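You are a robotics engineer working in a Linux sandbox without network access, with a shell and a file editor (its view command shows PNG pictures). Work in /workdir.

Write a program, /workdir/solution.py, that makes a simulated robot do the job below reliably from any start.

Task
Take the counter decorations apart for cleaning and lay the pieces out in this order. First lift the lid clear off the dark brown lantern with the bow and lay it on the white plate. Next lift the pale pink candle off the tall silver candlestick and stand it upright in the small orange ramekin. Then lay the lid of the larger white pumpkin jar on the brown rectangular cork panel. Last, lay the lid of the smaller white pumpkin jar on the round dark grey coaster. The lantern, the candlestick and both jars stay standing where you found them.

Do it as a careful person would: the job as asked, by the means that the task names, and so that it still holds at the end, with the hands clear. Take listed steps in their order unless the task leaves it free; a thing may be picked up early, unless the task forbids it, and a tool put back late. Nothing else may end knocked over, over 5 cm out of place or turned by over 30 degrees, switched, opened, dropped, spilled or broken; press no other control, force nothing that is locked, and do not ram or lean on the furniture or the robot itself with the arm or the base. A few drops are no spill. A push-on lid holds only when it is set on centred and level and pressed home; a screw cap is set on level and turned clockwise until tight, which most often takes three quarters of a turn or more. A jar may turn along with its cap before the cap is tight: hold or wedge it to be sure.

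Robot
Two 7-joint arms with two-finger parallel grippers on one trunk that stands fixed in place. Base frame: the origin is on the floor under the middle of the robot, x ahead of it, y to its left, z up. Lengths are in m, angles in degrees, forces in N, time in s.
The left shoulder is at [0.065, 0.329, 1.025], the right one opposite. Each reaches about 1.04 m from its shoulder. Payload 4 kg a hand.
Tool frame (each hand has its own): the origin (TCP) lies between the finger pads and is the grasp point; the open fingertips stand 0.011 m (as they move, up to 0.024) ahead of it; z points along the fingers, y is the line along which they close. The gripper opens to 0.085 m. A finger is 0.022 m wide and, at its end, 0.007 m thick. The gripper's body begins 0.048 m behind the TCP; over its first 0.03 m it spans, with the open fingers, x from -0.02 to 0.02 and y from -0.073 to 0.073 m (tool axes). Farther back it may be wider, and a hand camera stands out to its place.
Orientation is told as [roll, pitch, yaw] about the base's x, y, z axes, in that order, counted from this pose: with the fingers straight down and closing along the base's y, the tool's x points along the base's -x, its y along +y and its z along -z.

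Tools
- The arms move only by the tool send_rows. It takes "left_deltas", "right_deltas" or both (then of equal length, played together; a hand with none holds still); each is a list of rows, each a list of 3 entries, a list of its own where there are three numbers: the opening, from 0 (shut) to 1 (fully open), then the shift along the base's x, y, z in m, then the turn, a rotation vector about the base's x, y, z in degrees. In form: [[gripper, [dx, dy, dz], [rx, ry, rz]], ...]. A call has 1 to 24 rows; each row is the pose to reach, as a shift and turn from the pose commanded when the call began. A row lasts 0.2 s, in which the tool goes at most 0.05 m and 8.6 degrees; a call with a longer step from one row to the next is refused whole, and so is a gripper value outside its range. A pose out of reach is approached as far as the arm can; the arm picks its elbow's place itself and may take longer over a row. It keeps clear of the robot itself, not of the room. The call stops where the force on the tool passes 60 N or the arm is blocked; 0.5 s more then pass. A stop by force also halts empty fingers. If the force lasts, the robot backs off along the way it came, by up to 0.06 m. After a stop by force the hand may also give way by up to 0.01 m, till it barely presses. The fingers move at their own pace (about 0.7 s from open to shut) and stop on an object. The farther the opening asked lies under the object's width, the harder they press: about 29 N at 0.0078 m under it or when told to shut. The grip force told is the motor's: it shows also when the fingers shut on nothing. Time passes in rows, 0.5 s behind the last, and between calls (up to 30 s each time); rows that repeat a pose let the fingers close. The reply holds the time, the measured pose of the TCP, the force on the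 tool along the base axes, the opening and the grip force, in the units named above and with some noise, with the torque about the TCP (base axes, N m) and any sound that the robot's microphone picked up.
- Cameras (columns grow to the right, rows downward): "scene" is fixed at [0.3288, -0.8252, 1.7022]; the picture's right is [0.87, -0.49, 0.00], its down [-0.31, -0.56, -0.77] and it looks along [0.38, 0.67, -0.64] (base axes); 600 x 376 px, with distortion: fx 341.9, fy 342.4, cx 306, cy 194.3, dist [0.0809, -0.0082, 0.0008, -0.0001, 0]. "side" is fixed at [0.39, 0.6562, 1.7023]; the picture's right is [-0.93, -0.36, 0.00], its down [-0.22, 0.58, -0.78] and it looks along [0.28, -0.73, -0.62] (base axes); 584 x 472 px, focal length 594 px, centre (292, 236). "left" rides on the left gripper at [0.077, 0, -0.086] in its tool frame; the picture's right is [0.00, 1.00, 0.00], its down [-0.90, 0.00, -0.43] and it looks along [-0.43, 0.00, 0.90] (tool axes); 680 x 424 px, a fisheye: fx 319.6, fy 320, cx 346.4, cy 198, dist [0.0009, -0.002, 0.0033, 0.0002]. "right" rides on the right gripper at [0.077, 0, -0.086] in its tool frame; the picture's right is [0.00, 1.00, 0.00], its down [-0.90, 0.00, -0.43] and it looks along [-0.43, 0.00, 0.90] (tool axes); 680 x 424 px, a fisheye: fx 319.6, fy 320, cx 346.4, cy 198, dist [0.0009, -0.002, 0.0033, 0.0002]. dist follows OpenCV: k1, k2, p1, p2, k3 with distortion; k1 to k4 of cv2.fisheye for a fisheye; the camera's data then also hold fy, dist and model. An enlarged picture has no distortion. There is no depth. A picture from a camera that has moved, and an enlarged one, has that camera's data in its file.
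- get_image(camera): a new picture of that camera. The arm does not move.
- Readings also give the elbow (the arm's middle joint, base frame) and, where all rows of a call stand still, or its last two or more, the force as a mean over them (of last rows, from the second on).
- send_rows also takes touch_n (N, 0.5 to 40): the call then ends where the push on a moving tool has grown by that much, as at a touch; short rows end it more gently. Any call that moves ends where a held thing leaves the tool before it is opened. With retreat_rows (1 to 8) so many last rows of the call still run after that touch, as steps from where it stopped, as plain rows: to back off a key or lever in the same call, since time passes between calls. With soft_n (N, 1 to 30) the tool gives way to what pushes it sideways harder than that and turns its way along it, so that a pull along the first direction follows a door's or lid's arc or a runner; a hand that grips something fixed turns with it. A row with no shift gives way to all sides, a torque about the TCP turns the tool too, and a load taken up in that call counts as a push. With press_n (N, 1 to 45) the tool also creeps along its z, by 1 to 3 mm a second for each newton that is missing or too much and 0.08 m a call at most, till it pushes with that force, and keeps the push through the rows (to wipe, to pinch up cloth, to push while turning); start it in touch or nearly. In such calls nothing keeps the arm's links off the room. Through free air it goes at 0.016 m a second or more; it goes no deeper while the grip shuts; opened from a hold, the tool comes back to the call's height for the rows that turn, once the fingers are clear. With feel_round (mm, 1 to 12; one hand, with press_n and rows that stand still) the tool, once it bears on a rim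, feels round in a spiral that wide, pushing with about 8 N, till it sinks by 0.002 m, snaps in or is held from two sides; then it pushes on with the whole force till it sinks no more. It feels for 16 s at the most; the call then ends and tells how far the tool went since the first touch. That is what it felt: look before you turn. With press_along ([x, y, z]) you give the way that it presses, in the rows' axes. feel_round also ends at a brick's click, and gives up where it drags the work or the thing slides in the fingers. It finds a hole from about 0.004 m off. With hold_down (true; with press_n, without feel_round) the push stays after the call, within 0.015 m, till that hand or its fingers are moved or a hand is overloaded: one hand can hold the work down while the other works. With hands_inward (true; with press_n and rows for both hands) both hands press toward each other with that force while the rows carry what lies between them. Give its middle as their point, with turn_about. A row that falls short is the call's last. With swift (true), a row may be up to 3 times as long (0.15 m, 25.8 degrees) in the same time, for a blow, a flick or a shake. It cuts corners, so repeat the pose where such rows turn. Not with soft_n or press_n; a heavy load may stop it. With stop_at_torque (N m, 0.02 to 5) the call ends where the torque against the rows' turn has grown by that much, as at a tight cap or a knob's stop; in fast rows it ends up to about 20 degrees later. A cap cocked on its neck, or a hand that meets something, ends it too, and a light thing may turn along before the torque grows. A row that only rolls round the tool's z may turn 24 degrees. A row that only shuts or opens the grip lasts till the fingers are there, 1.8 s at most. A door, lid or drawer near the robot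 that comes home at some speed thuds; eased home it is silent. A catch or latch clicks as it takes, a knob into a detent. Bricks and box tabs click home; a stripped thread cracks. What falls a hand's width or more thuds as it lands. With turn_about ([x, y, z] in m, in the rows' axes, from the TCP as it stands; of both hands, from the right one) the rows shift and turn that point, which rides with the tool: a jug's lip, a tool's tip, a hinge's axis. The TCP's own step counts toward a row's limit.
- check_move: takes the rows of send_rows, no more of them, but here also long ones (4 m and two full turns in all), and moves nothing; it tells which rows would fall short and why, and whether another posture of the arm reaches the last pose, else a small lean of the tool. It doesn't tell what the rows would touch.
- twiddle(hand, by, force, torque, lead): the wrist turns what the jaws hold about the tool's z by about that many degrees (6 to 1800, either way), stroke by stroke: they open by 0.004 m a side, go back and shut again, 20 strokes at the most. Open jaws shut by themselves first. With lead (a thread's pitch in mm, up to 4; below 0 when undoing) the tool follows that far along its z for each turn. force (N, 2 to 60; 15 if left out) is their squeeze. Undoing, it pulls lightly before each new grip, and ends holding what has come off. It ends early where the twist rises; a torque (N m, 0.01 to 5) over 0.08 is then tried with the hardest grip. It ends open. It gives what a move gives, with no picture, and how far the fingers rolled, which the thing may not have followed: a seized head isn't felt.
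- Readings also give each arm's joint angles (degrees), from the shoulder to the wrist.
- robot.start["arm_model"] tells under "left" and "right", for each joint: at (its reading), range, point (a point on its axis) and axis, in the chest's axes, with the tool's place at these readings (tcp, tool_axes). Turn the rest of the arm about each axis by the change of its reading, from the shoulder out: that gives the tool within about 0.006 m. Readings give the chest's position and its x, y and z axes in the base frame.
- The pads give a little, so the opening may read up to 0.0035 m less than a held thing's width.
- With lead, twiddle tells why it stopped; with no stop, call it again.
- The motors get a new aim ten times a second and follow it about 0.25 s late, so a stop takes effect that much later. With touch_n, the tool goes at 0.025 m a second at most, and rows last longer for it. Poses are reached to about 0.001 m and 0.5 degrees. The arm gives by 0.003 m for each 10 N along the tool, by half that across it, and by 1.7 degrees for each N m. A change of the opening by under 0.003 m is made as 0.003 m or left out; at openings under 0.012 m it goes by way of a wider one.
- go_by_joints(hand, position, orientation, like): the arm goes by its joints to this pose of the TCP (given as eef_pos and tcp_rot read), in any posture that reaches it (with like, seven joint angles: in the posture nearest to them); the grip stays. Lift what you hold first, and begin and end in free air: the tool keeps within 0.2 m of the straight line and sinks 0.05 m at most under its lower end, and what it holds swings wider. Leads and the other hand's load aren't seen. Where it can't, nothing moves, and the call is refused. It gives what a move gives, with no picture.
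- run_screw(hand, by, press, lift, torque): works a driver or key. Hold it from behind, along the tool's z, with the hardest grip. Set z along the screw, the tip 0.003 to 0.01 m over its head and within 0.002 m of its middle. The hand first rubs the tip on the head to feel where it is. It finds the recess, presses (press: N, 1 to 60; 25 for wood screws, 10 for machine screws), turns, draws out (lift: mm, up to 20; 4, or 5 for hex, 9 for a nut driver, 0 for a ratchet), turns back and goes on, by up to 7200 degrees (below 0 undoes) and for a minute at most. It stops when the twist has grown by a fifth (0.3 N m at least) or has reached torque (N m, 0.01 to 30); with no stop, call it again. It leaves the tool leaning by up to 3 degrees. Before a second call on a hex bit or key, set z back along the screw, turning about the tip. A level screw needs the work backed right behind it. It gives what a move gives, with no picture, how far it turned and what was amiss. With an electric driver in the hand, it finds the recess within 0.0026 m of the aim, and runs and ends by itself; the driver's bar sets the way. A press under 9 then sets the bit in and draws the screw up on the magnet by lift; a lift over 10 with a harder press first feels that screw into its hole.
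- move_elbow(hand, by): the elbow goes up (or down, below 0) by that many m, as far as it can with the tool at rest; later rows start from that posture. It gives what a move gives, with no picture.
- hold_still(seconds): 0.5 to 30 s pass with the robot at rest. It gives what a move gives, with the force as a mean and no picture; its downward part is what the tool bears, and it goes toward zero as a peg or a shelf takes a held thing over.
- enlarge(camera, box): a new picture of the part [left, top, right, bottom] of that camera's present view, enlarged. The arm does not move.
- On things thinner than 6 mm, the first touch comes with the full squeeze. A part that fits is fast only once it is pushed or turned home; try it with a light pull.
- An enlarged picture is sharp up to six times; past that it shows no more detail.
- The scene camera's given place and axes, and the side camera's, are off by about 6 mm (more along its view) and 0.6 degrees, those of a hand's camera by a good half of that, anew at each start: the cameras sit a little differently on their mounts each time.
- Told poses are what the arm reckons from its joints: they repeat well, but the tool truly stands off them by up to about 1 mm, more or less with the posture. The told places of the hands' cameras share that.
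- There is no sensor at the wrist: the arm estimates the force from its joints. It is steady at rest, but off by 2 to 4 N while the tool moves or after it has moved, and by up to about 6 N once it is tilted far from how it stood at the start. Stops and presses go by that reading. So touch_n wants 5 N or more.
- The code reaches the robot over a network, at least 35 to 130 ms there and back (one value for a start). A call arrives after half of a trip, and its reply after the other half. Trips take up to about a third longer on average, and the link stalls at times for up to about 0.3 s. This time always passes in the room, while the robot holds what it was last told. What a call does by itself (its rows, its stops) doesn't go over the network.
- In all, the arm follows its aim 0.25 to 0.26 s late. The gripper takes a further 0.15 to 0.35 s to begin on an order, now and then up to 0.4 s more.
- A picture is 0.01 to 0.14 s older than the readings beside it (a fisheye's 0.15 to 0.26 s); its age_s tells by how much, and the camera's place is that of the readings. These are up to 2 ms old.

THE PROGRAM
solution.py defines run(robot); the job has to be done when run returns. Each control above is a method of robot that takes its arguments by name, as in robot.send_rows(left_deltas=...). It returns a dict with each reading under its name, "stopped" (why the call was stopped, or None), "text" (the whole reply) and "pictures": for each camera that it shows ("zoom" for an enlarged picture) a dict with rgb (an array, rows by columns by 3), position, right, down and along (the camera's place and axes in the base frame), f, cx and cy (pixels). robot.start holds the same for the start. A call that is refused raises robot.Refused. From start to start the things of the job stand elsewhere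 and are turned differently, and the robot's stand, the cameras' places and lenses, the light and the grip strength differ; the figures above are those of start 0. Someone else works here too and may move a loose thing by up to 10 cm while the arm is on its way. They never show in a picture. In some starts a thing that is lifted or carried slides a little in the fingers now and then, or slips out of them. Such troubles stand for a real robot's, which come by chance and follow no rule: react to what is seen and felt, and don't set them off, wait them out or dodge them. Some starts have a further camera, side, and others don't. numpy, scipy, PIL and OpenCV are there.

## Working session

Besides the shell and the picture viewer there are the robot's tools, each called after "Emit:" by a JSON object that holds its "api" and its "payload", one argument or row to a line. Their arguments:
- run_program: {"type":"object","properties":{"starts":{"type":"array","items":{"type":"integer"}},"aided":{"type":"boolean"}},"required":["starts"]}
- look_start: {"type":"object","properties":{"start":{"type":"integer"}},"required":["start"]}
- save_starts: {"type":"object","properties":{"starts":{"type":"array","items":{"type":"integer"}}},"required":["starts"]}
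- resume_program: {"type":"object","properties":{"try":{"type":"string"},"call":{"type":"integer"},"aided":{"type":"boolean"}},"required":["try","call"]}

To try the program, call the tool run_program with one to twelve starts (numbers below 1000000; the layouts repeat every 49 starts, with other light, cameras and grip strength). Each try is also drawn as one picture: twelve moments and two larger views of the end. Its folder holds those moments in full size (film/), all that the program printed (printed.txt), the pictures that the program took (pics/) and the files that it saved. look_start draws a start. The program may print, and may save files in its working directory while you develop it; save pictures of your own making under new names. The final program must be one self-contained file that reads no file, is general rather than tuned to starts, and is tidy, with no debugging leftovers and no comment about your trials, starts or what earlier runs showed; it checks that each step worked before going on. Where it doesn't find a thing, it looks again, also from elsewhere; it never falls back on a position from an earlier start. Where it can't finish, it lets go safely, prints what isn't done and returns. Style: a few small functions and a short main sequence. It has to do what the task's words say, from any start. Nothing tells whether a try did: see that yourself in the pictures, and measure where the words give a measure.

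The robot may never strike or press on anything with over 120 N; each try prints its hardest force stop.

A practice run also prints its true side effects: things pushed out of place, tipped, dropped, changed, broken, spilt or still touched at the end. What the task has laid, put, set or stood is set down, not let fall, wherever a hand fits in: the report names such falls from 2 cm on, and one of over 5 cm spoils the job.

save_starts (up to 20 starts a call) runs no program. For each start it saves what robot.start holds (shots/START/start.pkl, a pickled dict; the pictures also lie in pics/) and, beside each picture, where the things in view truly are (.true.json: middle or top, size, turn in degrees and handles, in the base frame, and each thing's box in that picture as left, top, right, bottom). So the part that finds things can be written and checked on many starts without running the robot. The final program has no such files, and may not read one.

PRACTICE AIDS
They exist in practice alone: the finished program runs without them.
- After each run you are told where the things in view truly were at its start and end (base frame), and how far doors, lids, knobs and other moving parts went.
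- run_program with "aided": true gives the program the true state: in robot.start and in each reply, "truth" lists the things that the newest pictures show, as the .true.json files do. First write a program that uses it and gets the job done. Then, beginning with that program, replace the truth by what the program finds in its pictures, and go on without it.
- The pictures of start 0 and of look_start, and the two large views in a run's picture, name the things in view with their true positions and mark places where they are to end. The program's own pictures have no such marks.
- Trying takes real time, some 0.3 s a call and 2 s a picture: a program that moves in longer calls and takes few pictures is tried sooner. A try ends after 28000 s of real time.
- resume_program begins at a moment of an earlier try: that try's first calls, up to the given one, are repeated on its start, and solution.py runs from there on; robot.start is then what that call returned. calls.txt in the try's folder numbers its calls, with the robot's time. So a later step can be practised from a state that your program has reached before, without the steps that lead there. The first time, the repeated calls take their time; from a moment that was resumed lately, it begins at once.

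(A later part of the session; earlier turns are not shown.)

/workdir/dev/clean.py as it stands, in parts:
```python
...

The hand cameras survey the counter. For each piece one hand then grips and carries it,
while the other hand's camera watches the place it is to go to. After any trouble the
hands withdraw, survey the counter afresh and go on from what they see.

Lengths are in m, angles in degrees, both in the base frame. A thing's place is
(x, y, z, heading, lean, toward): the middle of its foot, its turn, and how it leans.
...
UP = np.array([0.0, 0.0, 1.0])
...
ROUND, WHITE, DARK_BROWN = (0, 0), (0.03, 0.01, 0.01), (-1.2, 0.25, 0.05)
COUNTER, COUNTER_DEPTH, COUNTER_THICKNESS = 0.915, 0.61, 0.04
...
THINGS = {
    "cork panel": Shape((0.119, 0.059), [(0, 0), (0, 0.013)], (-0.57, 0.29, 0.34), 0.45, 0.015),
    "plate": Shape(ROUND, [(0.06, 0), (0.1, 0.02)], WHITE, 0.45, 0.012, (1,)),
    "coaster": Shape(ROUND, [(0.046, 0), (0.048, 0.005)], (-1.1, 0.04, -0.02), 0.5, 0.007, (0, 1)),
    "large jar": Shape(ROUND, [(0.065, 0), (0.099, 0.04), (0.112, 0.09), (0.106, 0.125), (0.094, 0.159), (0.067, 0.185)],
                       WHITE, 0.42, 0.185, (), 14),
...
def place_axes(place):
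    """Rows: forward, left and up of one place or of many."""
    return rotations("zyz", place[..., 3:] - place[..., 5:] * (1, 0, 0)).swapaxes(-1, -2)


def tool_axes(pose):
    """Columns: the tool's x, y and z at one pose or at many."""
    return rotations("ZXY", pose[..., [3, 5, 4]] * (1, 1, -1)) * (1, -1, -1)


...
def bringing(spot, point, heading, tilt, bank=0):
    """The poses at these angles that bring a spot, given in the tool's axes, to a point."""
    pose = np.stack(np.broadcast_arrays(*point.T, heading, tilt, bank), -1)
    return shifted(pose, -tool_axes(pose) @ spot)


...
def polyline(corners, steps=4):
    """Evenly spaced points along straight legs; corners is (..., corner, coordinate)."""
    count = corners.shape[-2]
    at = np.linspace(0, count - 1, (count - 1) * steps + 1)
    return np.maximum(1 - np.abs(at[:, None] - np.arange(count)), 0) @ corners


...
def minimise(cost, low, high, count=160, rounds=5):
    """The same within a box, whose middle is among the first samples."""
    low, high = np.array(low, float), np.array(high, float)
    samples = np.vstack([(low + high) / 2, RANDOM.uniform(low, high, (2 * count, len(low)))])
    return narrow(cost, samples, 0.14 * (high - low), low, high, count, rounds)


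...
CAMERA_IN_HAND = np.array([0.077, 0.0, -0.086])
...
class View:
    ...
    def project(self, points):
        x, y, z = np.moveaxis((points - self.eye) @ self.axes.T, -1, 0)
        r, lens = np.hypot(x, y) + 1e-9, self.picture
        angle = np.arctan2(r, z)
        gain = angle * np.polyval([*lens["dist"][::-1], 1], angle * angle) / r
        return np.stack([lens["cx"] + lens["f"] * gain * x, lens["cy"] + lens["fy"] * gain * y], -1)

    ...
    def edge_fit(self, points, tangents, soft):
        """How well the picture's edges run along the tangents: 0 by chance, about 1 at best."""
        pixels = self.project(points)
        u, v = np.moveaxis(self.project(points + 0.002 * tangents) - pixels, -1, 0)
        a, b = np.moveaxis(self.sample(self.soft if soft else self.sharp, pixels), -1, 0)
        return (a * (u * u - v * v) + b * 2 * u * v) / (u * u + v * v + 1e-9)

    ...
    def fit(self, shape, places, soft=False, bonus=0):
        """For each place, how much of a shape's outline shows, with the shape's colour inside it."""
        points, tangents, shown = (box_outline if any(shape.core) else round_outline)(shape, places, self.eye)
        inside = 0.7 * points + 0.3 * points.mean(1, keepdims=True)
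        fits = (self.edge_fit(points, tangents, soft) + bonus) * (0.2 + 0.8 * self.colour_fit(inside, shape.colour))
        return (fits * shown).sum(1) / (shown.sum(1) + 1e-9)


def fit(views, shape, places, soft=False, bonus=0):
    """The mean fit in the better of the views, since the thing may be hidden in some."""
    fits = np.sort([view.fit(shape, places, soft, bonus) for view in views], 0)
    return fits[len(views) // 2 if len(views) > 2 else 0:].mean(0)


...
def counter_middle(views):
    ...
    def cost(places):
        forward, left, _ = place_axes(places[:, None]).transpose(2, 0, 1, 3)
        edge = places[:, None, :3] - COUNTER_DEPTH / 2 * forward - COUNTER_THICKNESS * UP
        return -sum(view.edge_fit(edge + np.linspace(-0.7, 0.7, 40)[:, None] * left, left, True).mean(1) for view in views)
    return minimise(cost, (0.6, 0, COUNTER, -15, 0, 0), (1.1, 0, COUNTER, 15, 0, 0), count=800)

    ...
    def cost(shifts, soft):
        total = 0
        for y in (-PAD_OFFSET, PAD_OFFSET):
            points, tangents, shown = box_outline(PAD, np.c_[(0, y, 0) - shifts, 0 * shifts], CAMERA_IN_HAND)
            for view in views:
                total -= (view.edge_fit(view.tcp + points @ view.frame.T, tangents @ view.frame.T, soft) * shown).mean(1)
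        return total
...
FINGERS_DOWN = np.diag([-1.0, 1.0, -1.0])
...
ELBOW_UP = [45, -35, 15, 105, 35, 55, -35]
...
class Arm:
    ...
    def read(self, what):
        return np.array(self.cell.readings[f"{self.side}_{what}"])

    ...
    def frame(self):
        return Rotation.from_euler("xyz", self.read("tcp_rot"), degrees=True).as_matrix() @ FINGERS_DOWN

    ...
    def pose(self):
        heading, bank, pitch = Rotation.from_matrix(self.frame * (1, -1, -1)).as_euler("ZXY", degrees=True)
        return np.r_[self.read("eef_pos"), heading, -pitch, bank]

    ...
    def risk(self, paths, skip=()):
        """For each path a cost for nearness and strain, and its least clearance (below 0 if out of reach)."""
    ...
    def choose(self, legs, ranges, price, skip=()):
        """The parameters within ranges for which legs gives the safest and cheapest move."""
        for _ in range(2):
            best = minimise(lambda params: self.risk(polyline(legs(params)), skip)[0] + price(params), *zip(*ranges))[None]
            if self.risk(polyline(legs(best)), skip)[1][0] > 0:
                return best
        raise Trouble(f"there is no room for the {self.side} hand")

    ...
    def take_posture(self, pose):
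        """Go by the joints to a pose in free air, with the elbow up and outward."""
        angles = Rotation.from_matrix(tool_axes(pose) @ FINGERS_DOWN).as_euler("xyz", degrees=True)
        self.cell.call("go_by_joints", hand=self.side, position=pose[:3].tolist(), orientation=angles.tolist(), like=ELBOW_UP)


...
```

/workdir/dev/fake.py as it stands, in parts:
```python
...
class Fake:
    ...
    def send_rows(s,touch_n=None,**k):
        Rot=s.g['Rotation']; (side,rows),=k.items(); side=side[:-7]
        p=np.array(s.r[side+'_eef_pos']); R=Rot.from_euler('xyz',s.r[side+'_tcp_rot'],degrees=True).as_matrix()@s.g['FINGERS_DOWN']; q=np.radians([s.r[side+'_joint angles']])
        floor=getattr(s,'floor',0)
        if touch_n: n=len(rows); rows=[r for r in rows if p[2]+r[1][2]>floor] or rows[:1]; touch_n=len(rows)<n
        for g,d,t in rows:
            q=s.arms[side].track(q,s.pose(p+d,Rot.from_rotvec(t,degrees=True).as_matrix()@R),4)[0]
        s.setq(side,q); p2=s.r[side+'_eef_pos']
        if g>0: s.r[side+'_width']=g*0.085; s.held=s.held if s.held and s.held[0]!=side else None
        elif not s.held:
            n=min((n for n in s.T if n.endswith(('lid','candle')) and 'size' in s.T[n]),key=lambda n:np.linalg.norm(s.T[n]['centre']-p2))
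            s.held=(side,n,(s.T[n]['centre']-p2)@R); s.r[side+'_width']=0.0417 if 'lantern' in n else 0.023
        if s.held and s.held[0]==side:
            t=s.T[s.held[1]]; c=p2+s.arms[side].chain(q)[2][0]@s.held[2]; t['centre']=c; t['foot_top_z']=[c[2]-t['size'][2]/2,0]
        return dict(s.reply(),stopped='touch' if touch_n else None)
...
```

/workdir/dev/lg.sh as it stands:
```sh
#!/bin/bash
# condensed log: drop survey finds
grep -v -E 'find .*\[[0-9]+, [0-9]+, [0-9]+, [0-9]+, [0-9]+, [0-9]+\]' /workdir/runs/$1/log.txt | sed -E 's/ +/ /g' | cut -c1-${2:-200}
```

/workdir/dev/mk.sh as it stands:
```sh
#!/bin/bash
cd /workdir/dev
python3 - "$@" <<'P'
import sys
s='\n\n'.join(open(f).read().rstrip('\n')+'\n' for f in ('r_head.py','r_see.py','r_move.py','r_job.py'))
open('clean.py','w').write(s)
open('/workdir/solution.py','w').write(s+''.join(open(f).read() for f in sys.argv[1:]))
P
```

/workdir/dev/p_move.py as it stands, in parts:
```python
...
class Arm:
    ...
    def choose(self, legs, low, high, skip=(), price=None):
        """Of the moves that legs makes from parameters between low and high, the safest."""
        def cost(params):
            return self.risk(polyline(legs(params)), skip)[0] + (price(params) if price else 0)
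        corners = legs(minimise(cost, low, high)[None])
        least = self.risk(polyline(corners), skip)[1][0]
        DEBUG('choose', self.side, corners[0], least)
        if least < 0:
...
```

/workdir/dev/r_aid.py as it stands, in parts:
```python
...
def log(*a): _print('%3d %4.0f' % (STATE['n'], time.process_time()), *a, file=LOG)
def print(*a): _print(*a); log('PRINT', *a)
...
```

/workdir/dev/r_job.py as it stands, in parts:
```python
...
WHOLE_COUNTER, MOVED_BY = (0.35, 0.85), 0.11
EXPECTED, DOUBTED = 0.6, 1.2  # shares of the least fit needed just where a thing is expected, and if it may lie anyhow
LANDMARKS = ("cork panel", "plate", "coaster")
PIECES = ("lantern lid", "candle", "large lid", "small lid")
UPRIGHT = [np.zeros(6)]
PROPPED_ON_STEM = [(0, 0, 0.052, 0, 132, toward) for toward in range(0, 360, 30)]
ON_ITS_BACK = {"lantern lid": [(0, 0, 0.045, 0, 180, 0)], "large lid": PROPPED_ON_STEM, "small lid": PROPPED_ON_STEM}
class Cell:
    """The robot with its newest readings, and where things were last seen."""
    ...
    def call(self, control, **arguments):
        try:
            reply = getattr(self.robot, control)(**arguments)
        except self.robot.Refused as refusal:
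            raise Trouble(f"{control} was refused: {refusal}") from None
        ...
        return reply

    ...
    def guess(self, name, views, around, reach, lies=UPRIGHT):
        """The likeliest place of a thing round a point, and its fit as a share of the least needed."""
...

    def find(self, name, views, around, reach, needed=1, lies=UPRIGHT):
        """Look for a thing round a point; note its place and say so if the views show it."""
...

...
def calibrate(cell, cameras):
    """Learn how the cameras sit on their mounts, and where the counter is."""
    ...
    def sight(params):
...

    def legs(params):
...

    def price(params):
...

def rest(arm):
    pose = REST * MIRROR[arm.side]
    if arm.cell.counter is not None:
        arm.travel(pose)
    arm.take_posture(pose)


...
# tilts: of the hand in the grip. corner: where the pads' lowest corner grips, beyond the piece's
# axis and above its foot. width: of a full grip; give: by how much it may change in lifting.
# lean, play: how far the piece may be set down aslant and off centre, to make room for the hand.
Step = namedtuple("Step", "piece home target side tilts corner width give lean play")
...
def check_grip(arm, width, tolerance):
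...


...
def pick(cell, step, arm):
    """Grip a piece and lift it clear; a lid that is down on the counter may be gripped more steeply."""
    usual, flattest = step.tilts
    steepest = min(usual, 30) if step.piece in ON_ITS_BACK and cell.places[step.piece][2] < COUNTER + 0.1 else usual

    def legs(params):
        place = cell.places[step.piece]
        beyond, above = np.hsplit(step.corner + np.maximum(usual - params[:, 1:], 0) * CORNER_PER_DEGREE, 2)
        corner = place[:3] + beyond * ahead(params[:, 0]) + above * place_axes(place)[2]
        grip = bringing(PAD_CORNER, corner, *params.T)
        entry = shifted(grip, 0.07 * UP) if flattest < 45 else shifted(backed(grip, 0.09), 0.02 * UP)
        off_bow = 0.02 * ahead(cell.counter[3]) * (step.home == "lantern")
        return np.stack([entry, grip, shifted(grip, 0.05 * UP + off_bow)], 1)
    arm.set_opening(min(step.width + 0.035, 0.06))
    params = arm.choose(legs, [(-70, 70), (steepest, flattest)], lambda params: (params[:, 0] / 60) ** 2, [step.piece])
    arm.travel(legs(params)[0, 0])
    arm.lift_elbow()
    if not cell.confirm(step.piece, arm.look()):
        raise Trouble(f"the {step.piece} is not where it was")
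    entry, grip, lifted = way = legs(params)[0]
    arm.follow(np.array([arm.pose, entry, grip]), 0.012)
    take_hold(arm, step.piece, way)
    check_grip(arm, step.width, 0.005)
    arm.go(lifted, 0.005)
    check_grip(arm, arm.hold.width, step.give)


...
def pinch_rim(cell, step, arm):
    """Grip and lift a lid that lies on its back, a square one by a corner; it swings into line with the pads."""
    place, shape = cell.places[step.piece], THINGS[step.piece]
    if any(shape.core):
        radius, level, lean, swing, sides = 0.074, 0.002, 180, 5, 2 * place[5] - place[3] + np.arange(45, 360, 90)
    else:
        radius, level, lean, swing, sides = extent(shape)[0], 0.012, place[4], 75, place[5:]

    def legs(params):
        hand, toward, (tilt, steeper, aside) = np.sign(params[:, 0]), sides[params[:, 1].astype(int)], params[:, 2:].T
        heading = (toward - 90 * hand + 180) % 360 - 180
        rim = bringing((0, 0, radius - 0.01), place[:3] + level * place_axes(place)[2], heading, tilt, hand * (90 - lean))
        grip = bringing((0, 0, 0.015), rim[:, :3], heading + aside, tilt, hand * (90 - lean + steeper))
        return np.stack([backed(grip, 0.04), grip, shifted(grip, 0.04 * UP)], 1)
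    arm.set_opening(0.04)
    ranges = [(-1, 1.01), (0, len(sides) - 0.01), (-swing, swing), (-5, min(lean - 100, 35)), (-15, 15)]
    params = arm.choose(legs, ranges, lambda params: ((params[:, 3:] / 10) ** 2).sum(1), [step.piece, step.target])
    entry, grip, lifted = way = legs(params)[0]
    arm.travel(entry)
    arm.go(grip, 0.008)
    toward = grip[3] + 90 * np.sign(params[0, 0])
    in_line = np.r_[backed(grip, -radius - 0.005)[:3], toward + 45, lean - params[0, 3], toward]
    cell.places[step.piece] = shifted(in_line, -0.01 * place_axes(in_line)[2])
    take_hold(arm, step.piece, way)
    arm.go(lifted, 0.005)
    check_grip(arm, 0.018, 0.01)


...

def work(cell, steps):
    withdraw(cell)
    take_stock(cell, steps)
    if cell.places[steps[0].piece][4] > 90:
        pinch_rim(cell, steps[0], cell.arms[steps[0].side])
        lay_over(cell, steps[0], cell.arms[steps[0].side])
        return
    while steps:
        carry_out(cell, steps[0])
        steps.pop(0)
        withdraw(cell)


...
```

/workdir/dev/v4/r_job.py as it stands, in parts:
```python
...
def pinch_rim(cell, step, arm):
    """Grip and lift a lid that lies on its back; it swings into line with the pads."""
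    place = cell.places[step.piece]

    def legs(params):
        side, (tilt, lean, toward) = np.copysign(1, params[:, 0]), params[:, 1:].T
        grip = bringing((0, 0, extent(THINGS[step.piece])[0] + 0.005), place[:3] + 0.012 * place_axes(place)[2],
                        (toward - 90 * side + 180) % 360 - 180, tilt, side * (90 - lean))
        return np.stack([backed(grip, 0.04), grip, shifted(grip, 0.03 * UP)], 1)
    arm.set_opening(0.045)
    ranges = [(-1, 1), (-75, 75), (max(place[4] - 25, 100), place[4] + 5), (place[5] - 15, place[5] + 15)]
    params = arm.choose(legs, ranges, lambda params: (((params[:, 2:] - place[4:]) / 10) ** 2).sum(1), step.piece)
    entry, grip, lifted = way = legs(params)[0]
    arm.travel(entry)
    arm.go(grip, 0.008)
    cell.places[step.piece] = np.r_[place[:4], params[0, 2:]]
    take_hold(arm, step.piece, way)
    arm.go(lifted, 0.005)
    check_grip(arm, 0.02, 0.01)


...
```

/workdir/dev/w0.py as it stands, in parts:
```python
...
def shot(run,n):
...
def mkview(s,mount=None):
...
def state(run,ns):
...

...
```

View /workdir/runs/049_start69/film.png

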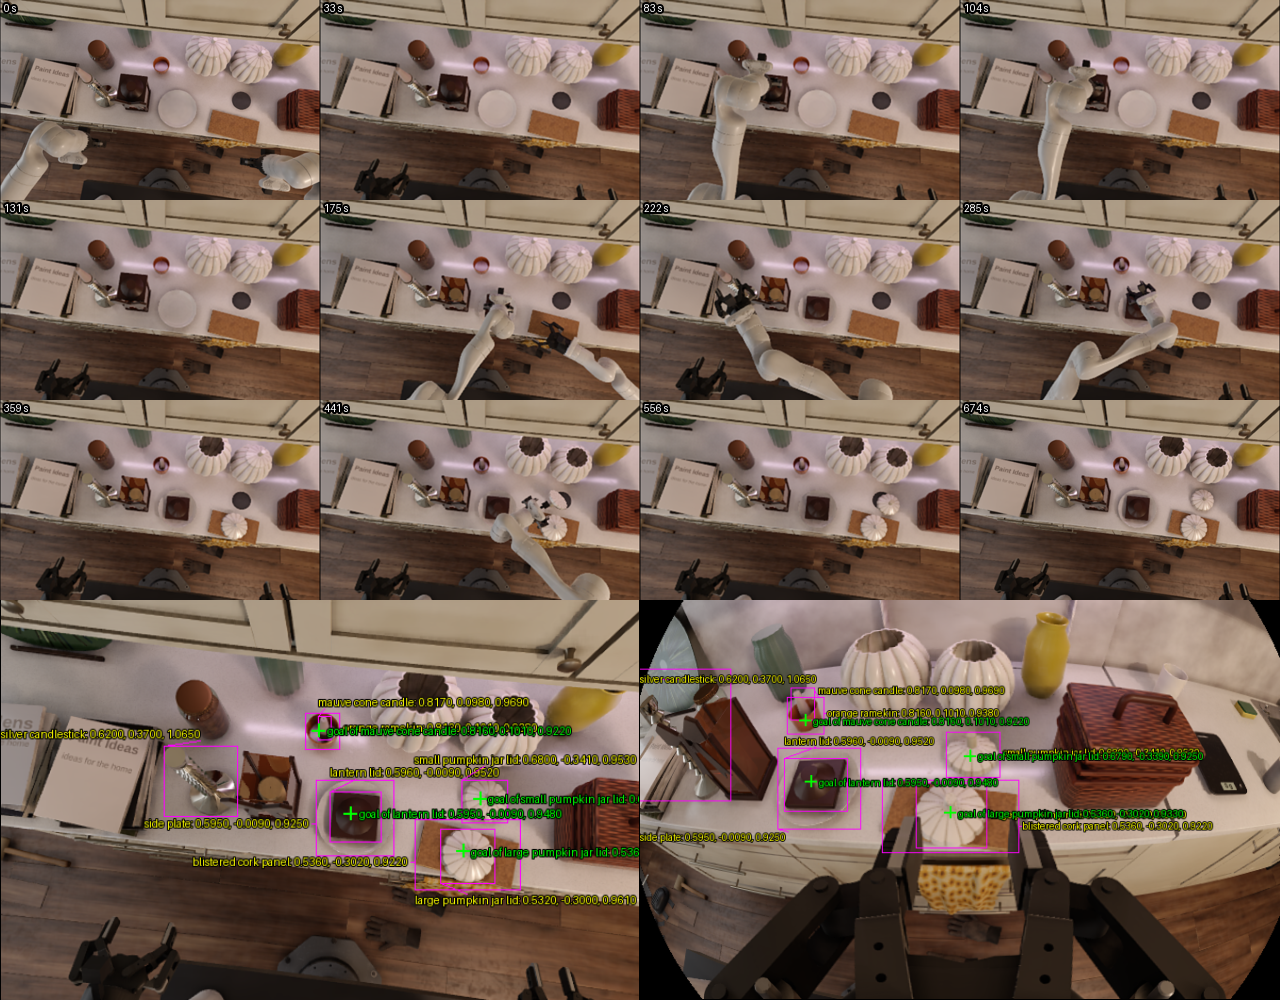

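```bash
cd /workdir/runs; python3 - <<'E'
import glob,re,collections
D=collections.defaultdict(list)
for f in sorted(glob.glob('03[4-9]*/log.txt')+glob.glob('04*/log.txt')):
    last=None
    for l in open(f):
        if 'confirm' in l: last=None
        m=re.search(r'HOLD (.*?) \[(.*?)\] tilt (\S+) w (\S+) (\S+) tcp \[(.*)\]',l)
        if m and last is None:
            last=1; rel=[float(x) for x in m[2].split()]; tcp=[float(x) for x in m[6].split()]
            D[m[1]].append('%s:%.1f/%.1f(%.0f,%.0f,t%.0f)'%(f[1:3]+'_'+f.split('/')[0][9:],float(m[5])*1e3,float(m[4])*1e3,rel[0]*1e3,rel[2]*1e3,float(m[3])))
for k in ('lantern lid','candle'): print(k,' '.join(D[k]),'\n')
for k in ('large lid','small lid'): print(k,' '.join(x.split(':')[1] for x in D[k]),'\n')
E
cd ../dev; ./lg.sh 043_start35 170 | head -42 | grep -v -E "travel|choose"
```

```text
lantern lid 34_29:43.3/43.3(-17,35,t0) 34_30:43.3/43.3(-18,36,t0) 43_31:43.2/43.2(-18,36,t0) 43_32:43.2/43.2(-18,36,t0) 43_33:42.8/42.8(-20,35,t1) 43_34:43.1/43.1(-17,36,t0) 43_35:43.2/43.2(-18,35,t0) 43_35:40.8/40.8(-25,32,t1) 43_35:40.8/40.8(-24,32,t8) 43_78:43.2/43.2(-18,35,t0) 43_78:0.0/0.0(-29,39,t180) 43_78:0.0/0.0(-30,39,t180) 43_78:0.0/0.0(-31,38,t180) 45_78:22.4/15.9(-10,84,t157) 45_78:42.9/42.1(-15,36,t1) 46_35:42.4/42.4(-15,37,t0) 46_54:42.2/42.2(-15,36,t0) 46_64:42.8/42.8(-15,36,t0) 46_66:42.9/42.9(-16,36,t0) 46_68:42.8/42.8(-15,37,t0) 46_78:42.9/42.9(-15,36,t0) 48_35:42.4/42.4(-14,38,t0) 48_64:42.8/42.8(-15,36,t0) 48_66:42.3/42.3(-14,37,t0) 48_69:42.8/41.1(-14,37,t1) 48_71:42.4/42.4(-14,38,t1) 48_72:42.4/42.4(-14,36,t1) 

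candle 34_29:25.0/25.0(-16,0,t1) 34_30:24.8/24.8(-18,-0,t0) 43_31:25.9/25.9(-12,0,t0) 43_32:24.8/24.8(-17,0,t1) 43_33:24.9/24.9(-17,0,t0) 43_34:24.8/24.8(-17,3,t0) 43_35:24.8/21.2(-36,5,t2) 43_35:24.8/24.8(-17,1,t0) 46_35:24.4/24.4(-19,2,t1) 46_35:24.8/23.7(-24,3,t3) 46_35:24.4/24.4(-17,1,t0) 46_35:24.8/24.8(-16,1,t0) 46_54:25.7/25.7(-15,2,t1) 46_64:24.5/24.5(-18,1,t1) 46_66:24.9/24.9(-17,2,t0) 46_68:25.2/25.2(-18,2,t0) 46_78:25.1/25.1(-16,0,t1) 48_35:24.8/24.8(-17,2,t1) 48_64:24.8/24.8(-17,1,t1) 48_66:24.9/24.9(-17,2,t1) 48_69:24.8/24.8(-17,2,t1) 48_71:25.2/23.1(-28,5,t0) 48_71:25.2/25.2(-18,1,t1) 48_72:25.2/25.2(-17,1,t0) 

large lid 22.6/21.8(-19,15,t8) 22.0/21.6(-18,14,t8) 21.9/21.6(-18,16,t8) 22.3/22.0(-19,12,t8) 22.4/21.7(-18,14,t8) 22.0/22.0(-19,16,t8) 24.1/0.0(-61,23,t0) 24.1/21.6(-21,14,t7) 24.1/22.0(-21,13,t7) 22.8/21.5(-20,15,t8) 23.1/21.9(-19,15,t7) 21.9/21.9(-18,15,t8) 23.2/21.6(-20,15,t7) 21.6/21.2(-18,13,t1) 24.0/21.9(-20,16,t8) 24.1/22.0(-20,14,t8) 23.6/21.6(-19,15,t8) 21.9/21.9(-18,16,t8) 22.4/21.9(-18,15,t8) 23.1/22.1(-19,15,t7) 22.4/21.6(-19,14,t8) 

small lid 22.0/0.0(-220,64,t137) 0.0/0.0(431,-426,t127) 19.5/19.5(-1,63,t127) 22.5/21.6(-18,16,t7) 18.1/17.6(-1,70,t126) 17.2/16.8(-2,71,t127) 21.6/21.6(-17,14,t8) 19.2/18.9(-0,65,t130) 19.2/19.2(-1,64,t131) 22.0/22.0(-14,9,t2) 22.3/21.6(-19,15,t7) 21.9/21.6(-17,12,t2) 23.2/21.3(-31,16,t5) 21.9/20.8(-15,12,t8) 23.6/0.0(-62,24,t0) 21.9/21.9(-19,15,t7) 21.9/0.0(-196,46,t137) 21.9/21.9(-11,31,t2) 

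 28 32 confirm lantern lid 7 ok q 0.51 err [0.7 0.4 0. ]
 31 32 HOLD lantern lid [-0.0179 0.0004 0.0352] tilt 0.0 w 0.0432 0.0432 tcp [ 0.6431 0.2004 1.2394 -0.9 23.9 0. ]
 31 34 carry 22/26 18/26 15/25 13/24 10/23 8/21 5/17 2/12 0/5
 32 34 HOLD lantern lid [-0.089 0.005 0.2016] tilt 9.0 w 0.0 0.0432 tcp [ 0.6294 0.0197 1.1772 -6.6583 23.5063 -1.2839]
 32 34 SOUND ['heard: thud', 'stopped in row 8 (left hand): the held thing left the tool; the commanded pose is now the measured one']
 32 34 stopped stopped in row 8 (left hand): the held thing left the tool; the commanded pose i
 32 34 PRINT Trouble: the left arm fell short: stopped in row 8 (left hand): the held thing left the tool; the commanded pose is now the measured one.
 65 48 find lantern lid [14, 15] reach 0.22 ok q 0.51 err [5. 1.2 5. ]
 71 51 confirm lantern lid 16 ok q 0.59 err [4.3 5.2 5. ]
 73 51 MOVED send_rows lantern lid [ 0.624 0.009 0.921 4. 11. 0.956] -> [0.624 0.013 0.929 6. 1. 0.953] L [ 0.6305 0.0138 0.9922 1.2116 28.1006 -0.3529] R [ 0.3004 -0.328
 73 51 MOVED send_rows plate [ 0.559 -0.006 0.915 87. 0. 0.925] -> [ 0.561 -0.006 0.902 89. 10. 0.933] L [ 0.6305 0.0138 0.9922 1.2116 28.1006 -0.3529] R [ 0.3004 -0.3285
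 74 51 HOLD lantern lid [-0.0248 0.0008 0.0323] tilt 1.0 w 0.0408 0.0408 tcp [ 0.6481 0.0146 1.0301 1.1761 27.4013 0.5327]
 74 51 MOVED send_rows plate [ 0.561 -0.006 0.902 89. 10. 0.933] -> [ 0.559 -0.007 0.915 88. 0. 0.925] L [ 0.6481 0.0146 1.0301 1.1761 27.4013 0.5327] R [ 0.3006 -0.3286 
 74 52 carry 9/5 9/7 7/8 5/8 2/7 0/5
 75 52 HOLD lantern lid [-0.0262 0.0049 0.0908] tilt 8.0 w 0.0 0.0408 tcp [ 0.5782 0.0013 1.0446 1.5462 27.5 0.0887]
 75 52 SOUND ['stopped in row 4 (left hand): the held thing left the tool; the commanded pose is now the measured one']
 75 52 stopped stopped in row 4 (left hand): the held thing left the tool; the commanded pose i
 75 52 PRINT Trouble: the left arm fell short: stopped in row 4 (left hand): the held thing left the tool; the commanded pose is now the measured one.
108 67 find lantern lid [23, 24] reach 0.22 ok q 0.53 err [2.7 0.5 6. ]
```

```bash
cd /workdir/dev; python3 - <<'E'
def sub(f,a,b):
    s=open(f).read(); assert s.count(a)==1,(f,a,s.count(a)); open(f,'w').write(s.replace(a,b))
sub('r_job.py','check_grip(arm, step.width, 0.005)','check_grip(arm, step.width, 1.3 * step.give)')
sub('r_head.py','''The hand cameras survey the counter. For each piece one hand then grips and carries it,
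while the other hand's camera watches the place it is to go to. After any trouble the
hands withdraw, survey the counter afresh and go on from what they see.
''','''The hand cameras survey the counter. For each piece one hand then grips and carries it,
the other hand's camera watches the place it is to go to, and a close look confirms that
it lies there. After any trouble the hands withdraw, survey the counter afresh and go on
from what they see.
''')
sub('r_job.py','''EXPECTED, DOUBTED = 0.6, 1.2  # shares of the least fit needed just where a thing is expected, and if it may lie anyhow
''','''# The share of its least fit that a thing needs just where it is expected, and if it may lie anyhow.
EXPECTED, DOUBTED = 0.6, 1.2
''')
sub('r_job.py','''UPRIGHT = [np.zeros(6)]
''','''# The ways a thing can lie, as changes to its upright place.
UPRIGHT = [np.zeros(6)]
''')
sub('r_job.py','''# axis and above its foot. width: of a full grip; give: by how much it may change in lifting.
''','''# axis and above its foot. width, give: of a sound grip, and by how much that may vary.
''')
sub('r_job.py','''    """Grip and lift a lid that lies on its back, a square one by a corner; it swings into line with the pads."""
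    place, shape = cell.places[step.piece], THINGS[step.piece]
''','''    """Grip and lift a lid that lies on its back; it swings into line with the pads.

    A square lid is taken by any corner. A round one rests on its stem and is taken on its
    raised side, or up to swing degrees round from there. The spot lies at radius and level.
    """
    place, shape = cell.places[step.piece], THINGS[step.piece]
''')
sub('r_job.py','''def work(cell, steps):
''','''def work(cell, steps):
    """Look afresh; then turn an overturned lid back over, or else do the steps that are left."""
''')
sub('r_job.py','''def rest(arm):
''','''def rest(arm):
    """Bring a hand back in front of the trunk, clear of the counter."""
''')
E
./mk.sh; awk 'length>120{print FILENAME": "FNR": "length}' clean.py | wc -l; awk 'length>120' clean.py; python3 -m pyflakes clean.py 2>&1 | head; wc clean.py
```

```text
18
    "large jar": Shape(ROUND, [(0.065, 0), (0.099, 0.04), (0.112, 0.09), (0.106, 0.125), (0.094, 0.159), (0.067, 0.185)],
    "small jar": Shape(ROUND, [(0.059, 0), (0.085, 0.035), (0.095, 0.078), (0.094, 0.112), (0.078, 0.141), (0.06, 0.165)],
    "large lid": Shape(ROUND, [(0.02, -0.001), (0.066, 0), (0.063, 0.014), (0.013, 0.039)], WHITE, 0.28, None, (1, 2), 14),
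    "small lid": Shape(ROUND, [(0.02, -0.001), (0.056, 0), (0.054, 0.013), (0.014, 0.04)], WHITE, 0.28, None, (1, 2), 14),
    period = 360 / shape.ribs if shape.ribs else 0 if not any(shape.core) else 180 / (1 + (shape.core[0] == shape.core[1]))
    spread = np.array([spacing, spacing, 0, 7 * bool(period), 0, 0]) + np.array([0, 0, 0.006, 0, 7, 15]) * bool(places[0, 4])
        return -sum(view.edge_fit(edge + np.linspace(-0.7, 0.7, 40)[:, None] * left, left, True).mean(1) for view in views)
                total -= (view.edge_fit(view.tcp + points @ view.frame.T, tangents @ view.frame.T, soft) * shown).mean(1)
        return np.concatenate([40 * guess[:6]] + [view.project(np.r_[spots[k], COUNTER]) - at for view, k, at in sightings])
            step = (lever @ np.linalg.solve(lever.transpose(0, 2, 1) @ lever + 2e-4 * np.eye(6), error[..., None]))[..., 0]
            best = minimise(lambda params: self.risk(polyline(legs(params)), skip)[0] + price(params), *zip(*ranges))[None]
        self.cell.call("go_by_joints", hand=self.side, position=pose[:3].tolist(), orientation=angles.tolist(), like=ELBOW_UP)
        return bringing(CAMERA_IN_HAND, point + params[:, 2:] * sight(params), params[:, 0], 104 - params[:, 1])[:, None]
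    arm.cell.places[hold.piece] = np.r_[arm.pose[:3] + arm.frame @ hold.foot, hold.place[3] + arm.pose[3] - hold.grip[3], 0, 0]
        down = bringing(hold.foot, cell.places[step.target][:3] + np.c_[dx, dy, 0 * dx + target.seat], heading, hold.grip[4] + lean)
        rim = bringing((0, 0, radius - 0.01), place[:3] + level * place_axes(place)[2], heading, tilt, hand * (90 - lean))
        down = bringing(arm.hold.foot, cell.places[step.target][:3] + np.c_[dx, dy, height], turn - 90 * side, 0, side * (90 - lean))
                cell.places[hold.piece], cell.let_go[hold.piece], arm.hold = hold.place, np.r_[arm.pose[:2], COUNTER], None
python3.13: No module named pyflakes
  919  6071 47778 clean.py
```

```bash
cd /workdir/dev; python3 - <<'E'
def sub(f,a,b):
    s=open(f).read(); assert s.count(a)==1,(f,a,s.count(a)); open(f,'w').write(s.replace(a,b))
H,S,M,J='r_head.py','r_see.py','r_move.py','r_job.py'
sub(H,'''(0.106, 0.125), (0.094, 0.159), (0.067, 0.185)],
                       WHITE,''','''(0.106, 0.125), (0.094, 0.159),
                               (0.067, 0.185)], WHITE,''')
sub(H,'''(0.094, 0.112), (0.078, 0.141), (0.06, 0.165)],
                       WHITE,''','''(0.094, 0.112), (0.078, 0.141),
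                               (0.06, 0.165)], WHITE,''')
sub(H,'(0.013, 0.039)], WHITE,','(0.013, 0.039)],\n                       WHITE,')
sub(H,'(0.014, 0.04)], WHITE,','(0.014, 0.04)],\n                       WHITE,')
sub(S,'''    period = 360 / shape.ribs if shape.ribs else 0 if not any(shape.core) else 180 / (1 + (shape.core[0] == shape.core[1]))
    spread = np.array([spacing, spacing, 0, 7 * bool(period), 0, 0]) + np.array([0, 0, 0.006, 0, 7, 15]) * bool(places[0, 4])
    if period:
        places = places[np.argsort(-fit(views, shape, places, True, bonus=0.5))[:300]]
''','''    spread = np.array([spacing, spacing, 0.006, 0, 7, 15] if places[0, 4] else [spacing, spacing, 0, 0, 0, 0])
    if shape.ribs or any(shape.core):
        spread[3], period = 7, 360 / (shape.ribs or (4 if shape.core[0] == shape.core[1] else 2))
        places = places[np.argsort(-fit(views, shape, places, True, bonus=0.5))[:300]]
''')
sub(S,'''        edge = places[:, None, :3] - COUNTER_DEPTH / 2 * forward - COUNTER_THICKNESS * UP
        return -sum(view.edge_fit(edge + np.linspace(-0.7, 0.7, 40)[:, None] * left, left, True).mean(1) for view in views)
''','''        front = places[:, None, :3] - COUNTER_DEPTH / 2 * forward - COUNTER_THICKNESS * UP
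        edge = front + np.linspace(-0.7, 0.7, 40)[:, None] * left
        return -sum(view.edge_fit(edge, left, True).mean(1) for view in views)
''')
sub(S,'''                total -= (view.edge_fit(view.tcp + points @ view.frame.T, tangents @ view.frame.T, soft) * shown).mean(1)
''','''                fits = view.edge_fit(view.tcp + points @ view.frame.T, tangents @ view.frame.T, soft)
                total -= (fits * shown).mean(1)
''')
sub(S,'''        return np.concatenate([40 * guess[:6]] + [view.project(np.r_[spots[k], COUNTER]) - at for view, k, at in sightings])
''','''        misses = [view.project(np.r_[spots[k], COUNTER]) - pixel for view, k, pixel in sightings]
        return np.concatenate([40 * guess[:6], *misses])
''')
sub(M,'''            step = (lever @ np.linalg.solve(lever.transpose(0, 2, 1) @ lever + 2e-4 * np.eye(6), error[..., None]))[..., 0]
''','''            damped = lever.transpose(0, 2, 1) @ lever + 2e-4 * np.eye(6)
            step = (lever @ np.linalg.solve(damped, error[..., None]))[..., 0]
''')
sub(M,'''        for _ in range(2):
            best = minimise(lambda params: self.risk(polyline(legs(params)), skip)[0] + price(params), *zip(*ranges))[None]
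''','''        def cost(params):
            return self.risk(polyline(legs(params)), skip)[0] + price(params)
        for _ in range(2):
            best = minimise(cost, *zip(*ranges))[None]
''')
sub(M,'''        angles = Rotation.from_matrix(tool_axes(pose) @ FINGERS_DOWN).as_euler("xyz", degrees=True)
        self.cell.call("go_by_joints", hand=self.side, position=pose[:3].tolist(), orientation=angles.tolist(), like=ELBOW_UP)
''','''        angles = Rotation.from_matrix(tool_axes(pose) @ FINGERS_DOWN).as_euler("xyz", degrees=True).tolist()
        self.cell.call("go_by_joints", hand=self.side, position=pose[:3].tolist(), orientation=angles, like=ELBOW_UP)
''')
sub(J,'''        return bringing(CAMERA_IN_HAND, point + params[:, 2:] * sight(params), params[:, 0], 104 - params[:, 1])[:, None]
''','''        eye = point + params[:, 2:] * sight(params)
        return bringing(CAMERA_IN_HAND, eye, params[:, 0], 104 - params[:, 1])[:, None]
''')
sub(J,'''    arm.cell.places[hold.piece] = np.r_[arm.pose[:3] + arm.frame @ hold.foot, hold.place[3] + arm.pose[3] - hold.grip[3], 0, 0]
''','''    heading = hold.place[3] + arm.pose[3] - hold.grip[3]
    arm.cell.places[hold.piece] = np.r_[arm.pose[:3] + arm.frame @ hold.foot, heading, 0, 0]
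''')
sub(J,'''        down = bringing(hold.foot, cell.places[step.target][:3] + np.c_[dx, dy, 0 * dx + target.seat], heading, hold.grip[4] + lean)
''','''        spot = cell.places[step.target][:3] + np.c_[dx, dy, np.full_like(dx, target.seat)]
        down = bringing(hold.foot, spot, heading, hold.grip[4] + lean)
''')
sub(J,'''        rim = bringing((0, 0, radius - 0.01), place[:3] + level * place_axes(place)[2], heading, tilt, hand * (90 - lean))
''','''        middle = place[:3] + level * place_axes(place)[2]
        rim = bringing((0, 0, radius - 0.01), middle, heading, tilt, hand * (90 - lean))
''')
sub(J,'''        down = bringing(arm.hold.foot, cell.places[step.target][:3] + np.c_[dx, dy, height], turn - 90 * side, 0, side * (90 - lean))
''','''        spot = cell.places[step.target][:3] + np.c_[dx, dy, height]
        down = bringing(arm.hold.foot, spot, turn - 90 * side, 0, side * (90 - lean))
''')
sub(J,'''                cell.places[hold.piece], cell.let_go[hold.piece], arm.hold = hold.place, np.r_[arm.pose[:2], COUNTER], None
''','''                cell.places[hold.piece], arm.hold = hold.place, None
                cell.lost_over[hold.piece] = np.r_[arm.pose[:2], COUNTER]
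''')
s=open(J).read().replace('let_go','lost_over'); open(J,'w').write(s)
E
sed -i 's/let_go/lost_over/' x_*.py
./mk.sh r_aid.py; awk 'length>120' clean.py; timeout 200 python3 fake2.py 3; python3 - <<'E'
import sys; sys.path.insert(0,'/workdir/dev')
from w0 import *
cell,V,T,S=state('048_start72',[1,2,3,4,5,6]) if False else (None,)*4
S=[shot('048_start72',n) for n in range(1,7)]
cell=Cell(robot); cams=[[mkview(s,cell.arms[s['cam']].mount) for s in S if s['cam']==c] for c in ('left','right')]
calibrate(cell,cams); views=sum(cams,[]); T=S[-1]['true']
for n in THINGS:
    if n not in PIECES: print(n,cell.find(n,views,cell.counter,WHOLE_COUNTER), (cell.places[n][:2]-T[n][:2])*1e3 if n in T and n in cell.places else '')
E
```

```text
Trouble: the candle does not sit well in the fingers.
Trouble: the candle does not sit well in the fingers.
Trouble: the candle does not sit well in the fingers.
Trouble: the candle does not sit well in the fingers.
Trouble: the candle does not sit well in the fingers.
Trouble: the candle does not sit well in the fingers.
Trouble: the candle does not sit well in the fingers.
Trouble: the candle does not sit well in the fingers.
Trouble: the candle does not sit well in the fingers.
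Trouble: the candle does not sit well in the fingers.
Not done: the candle has not been laid out on the ramekin.
Not done: the large lid has not been laid out on the cork panel.
Not done: the small lid has not been laid out on the coaster.
== start 3 34s [0.017, 0.02, 0.029, 0.031, 0.031]
cork panel True [-0.189  0.831]
plate True [-0.575  0.886]
coaster True [-0.202  0.484]
large jar True 
small jar True 
basket True 
lantern True [-1.334  1.142]
green vase True 
yellow vase True 
storage jar True 
candlestick True [-1.638  1.083]
ramekin True [-1.436  1.35 ]
```

```bash
cd /workdir/dev; sed -i "s/0.0417 if 'lantern' in n else 0.023/0.0427 if 'lantern' in n else 0.0245/" fake.py; timeout 200 python3 fake2.py 3; mkdir -p v6; cp r_*.py clean.py v6/
```

```text
== start 3 49s [0.011, 0.014, 0.017, 0.018, 0.018]
```

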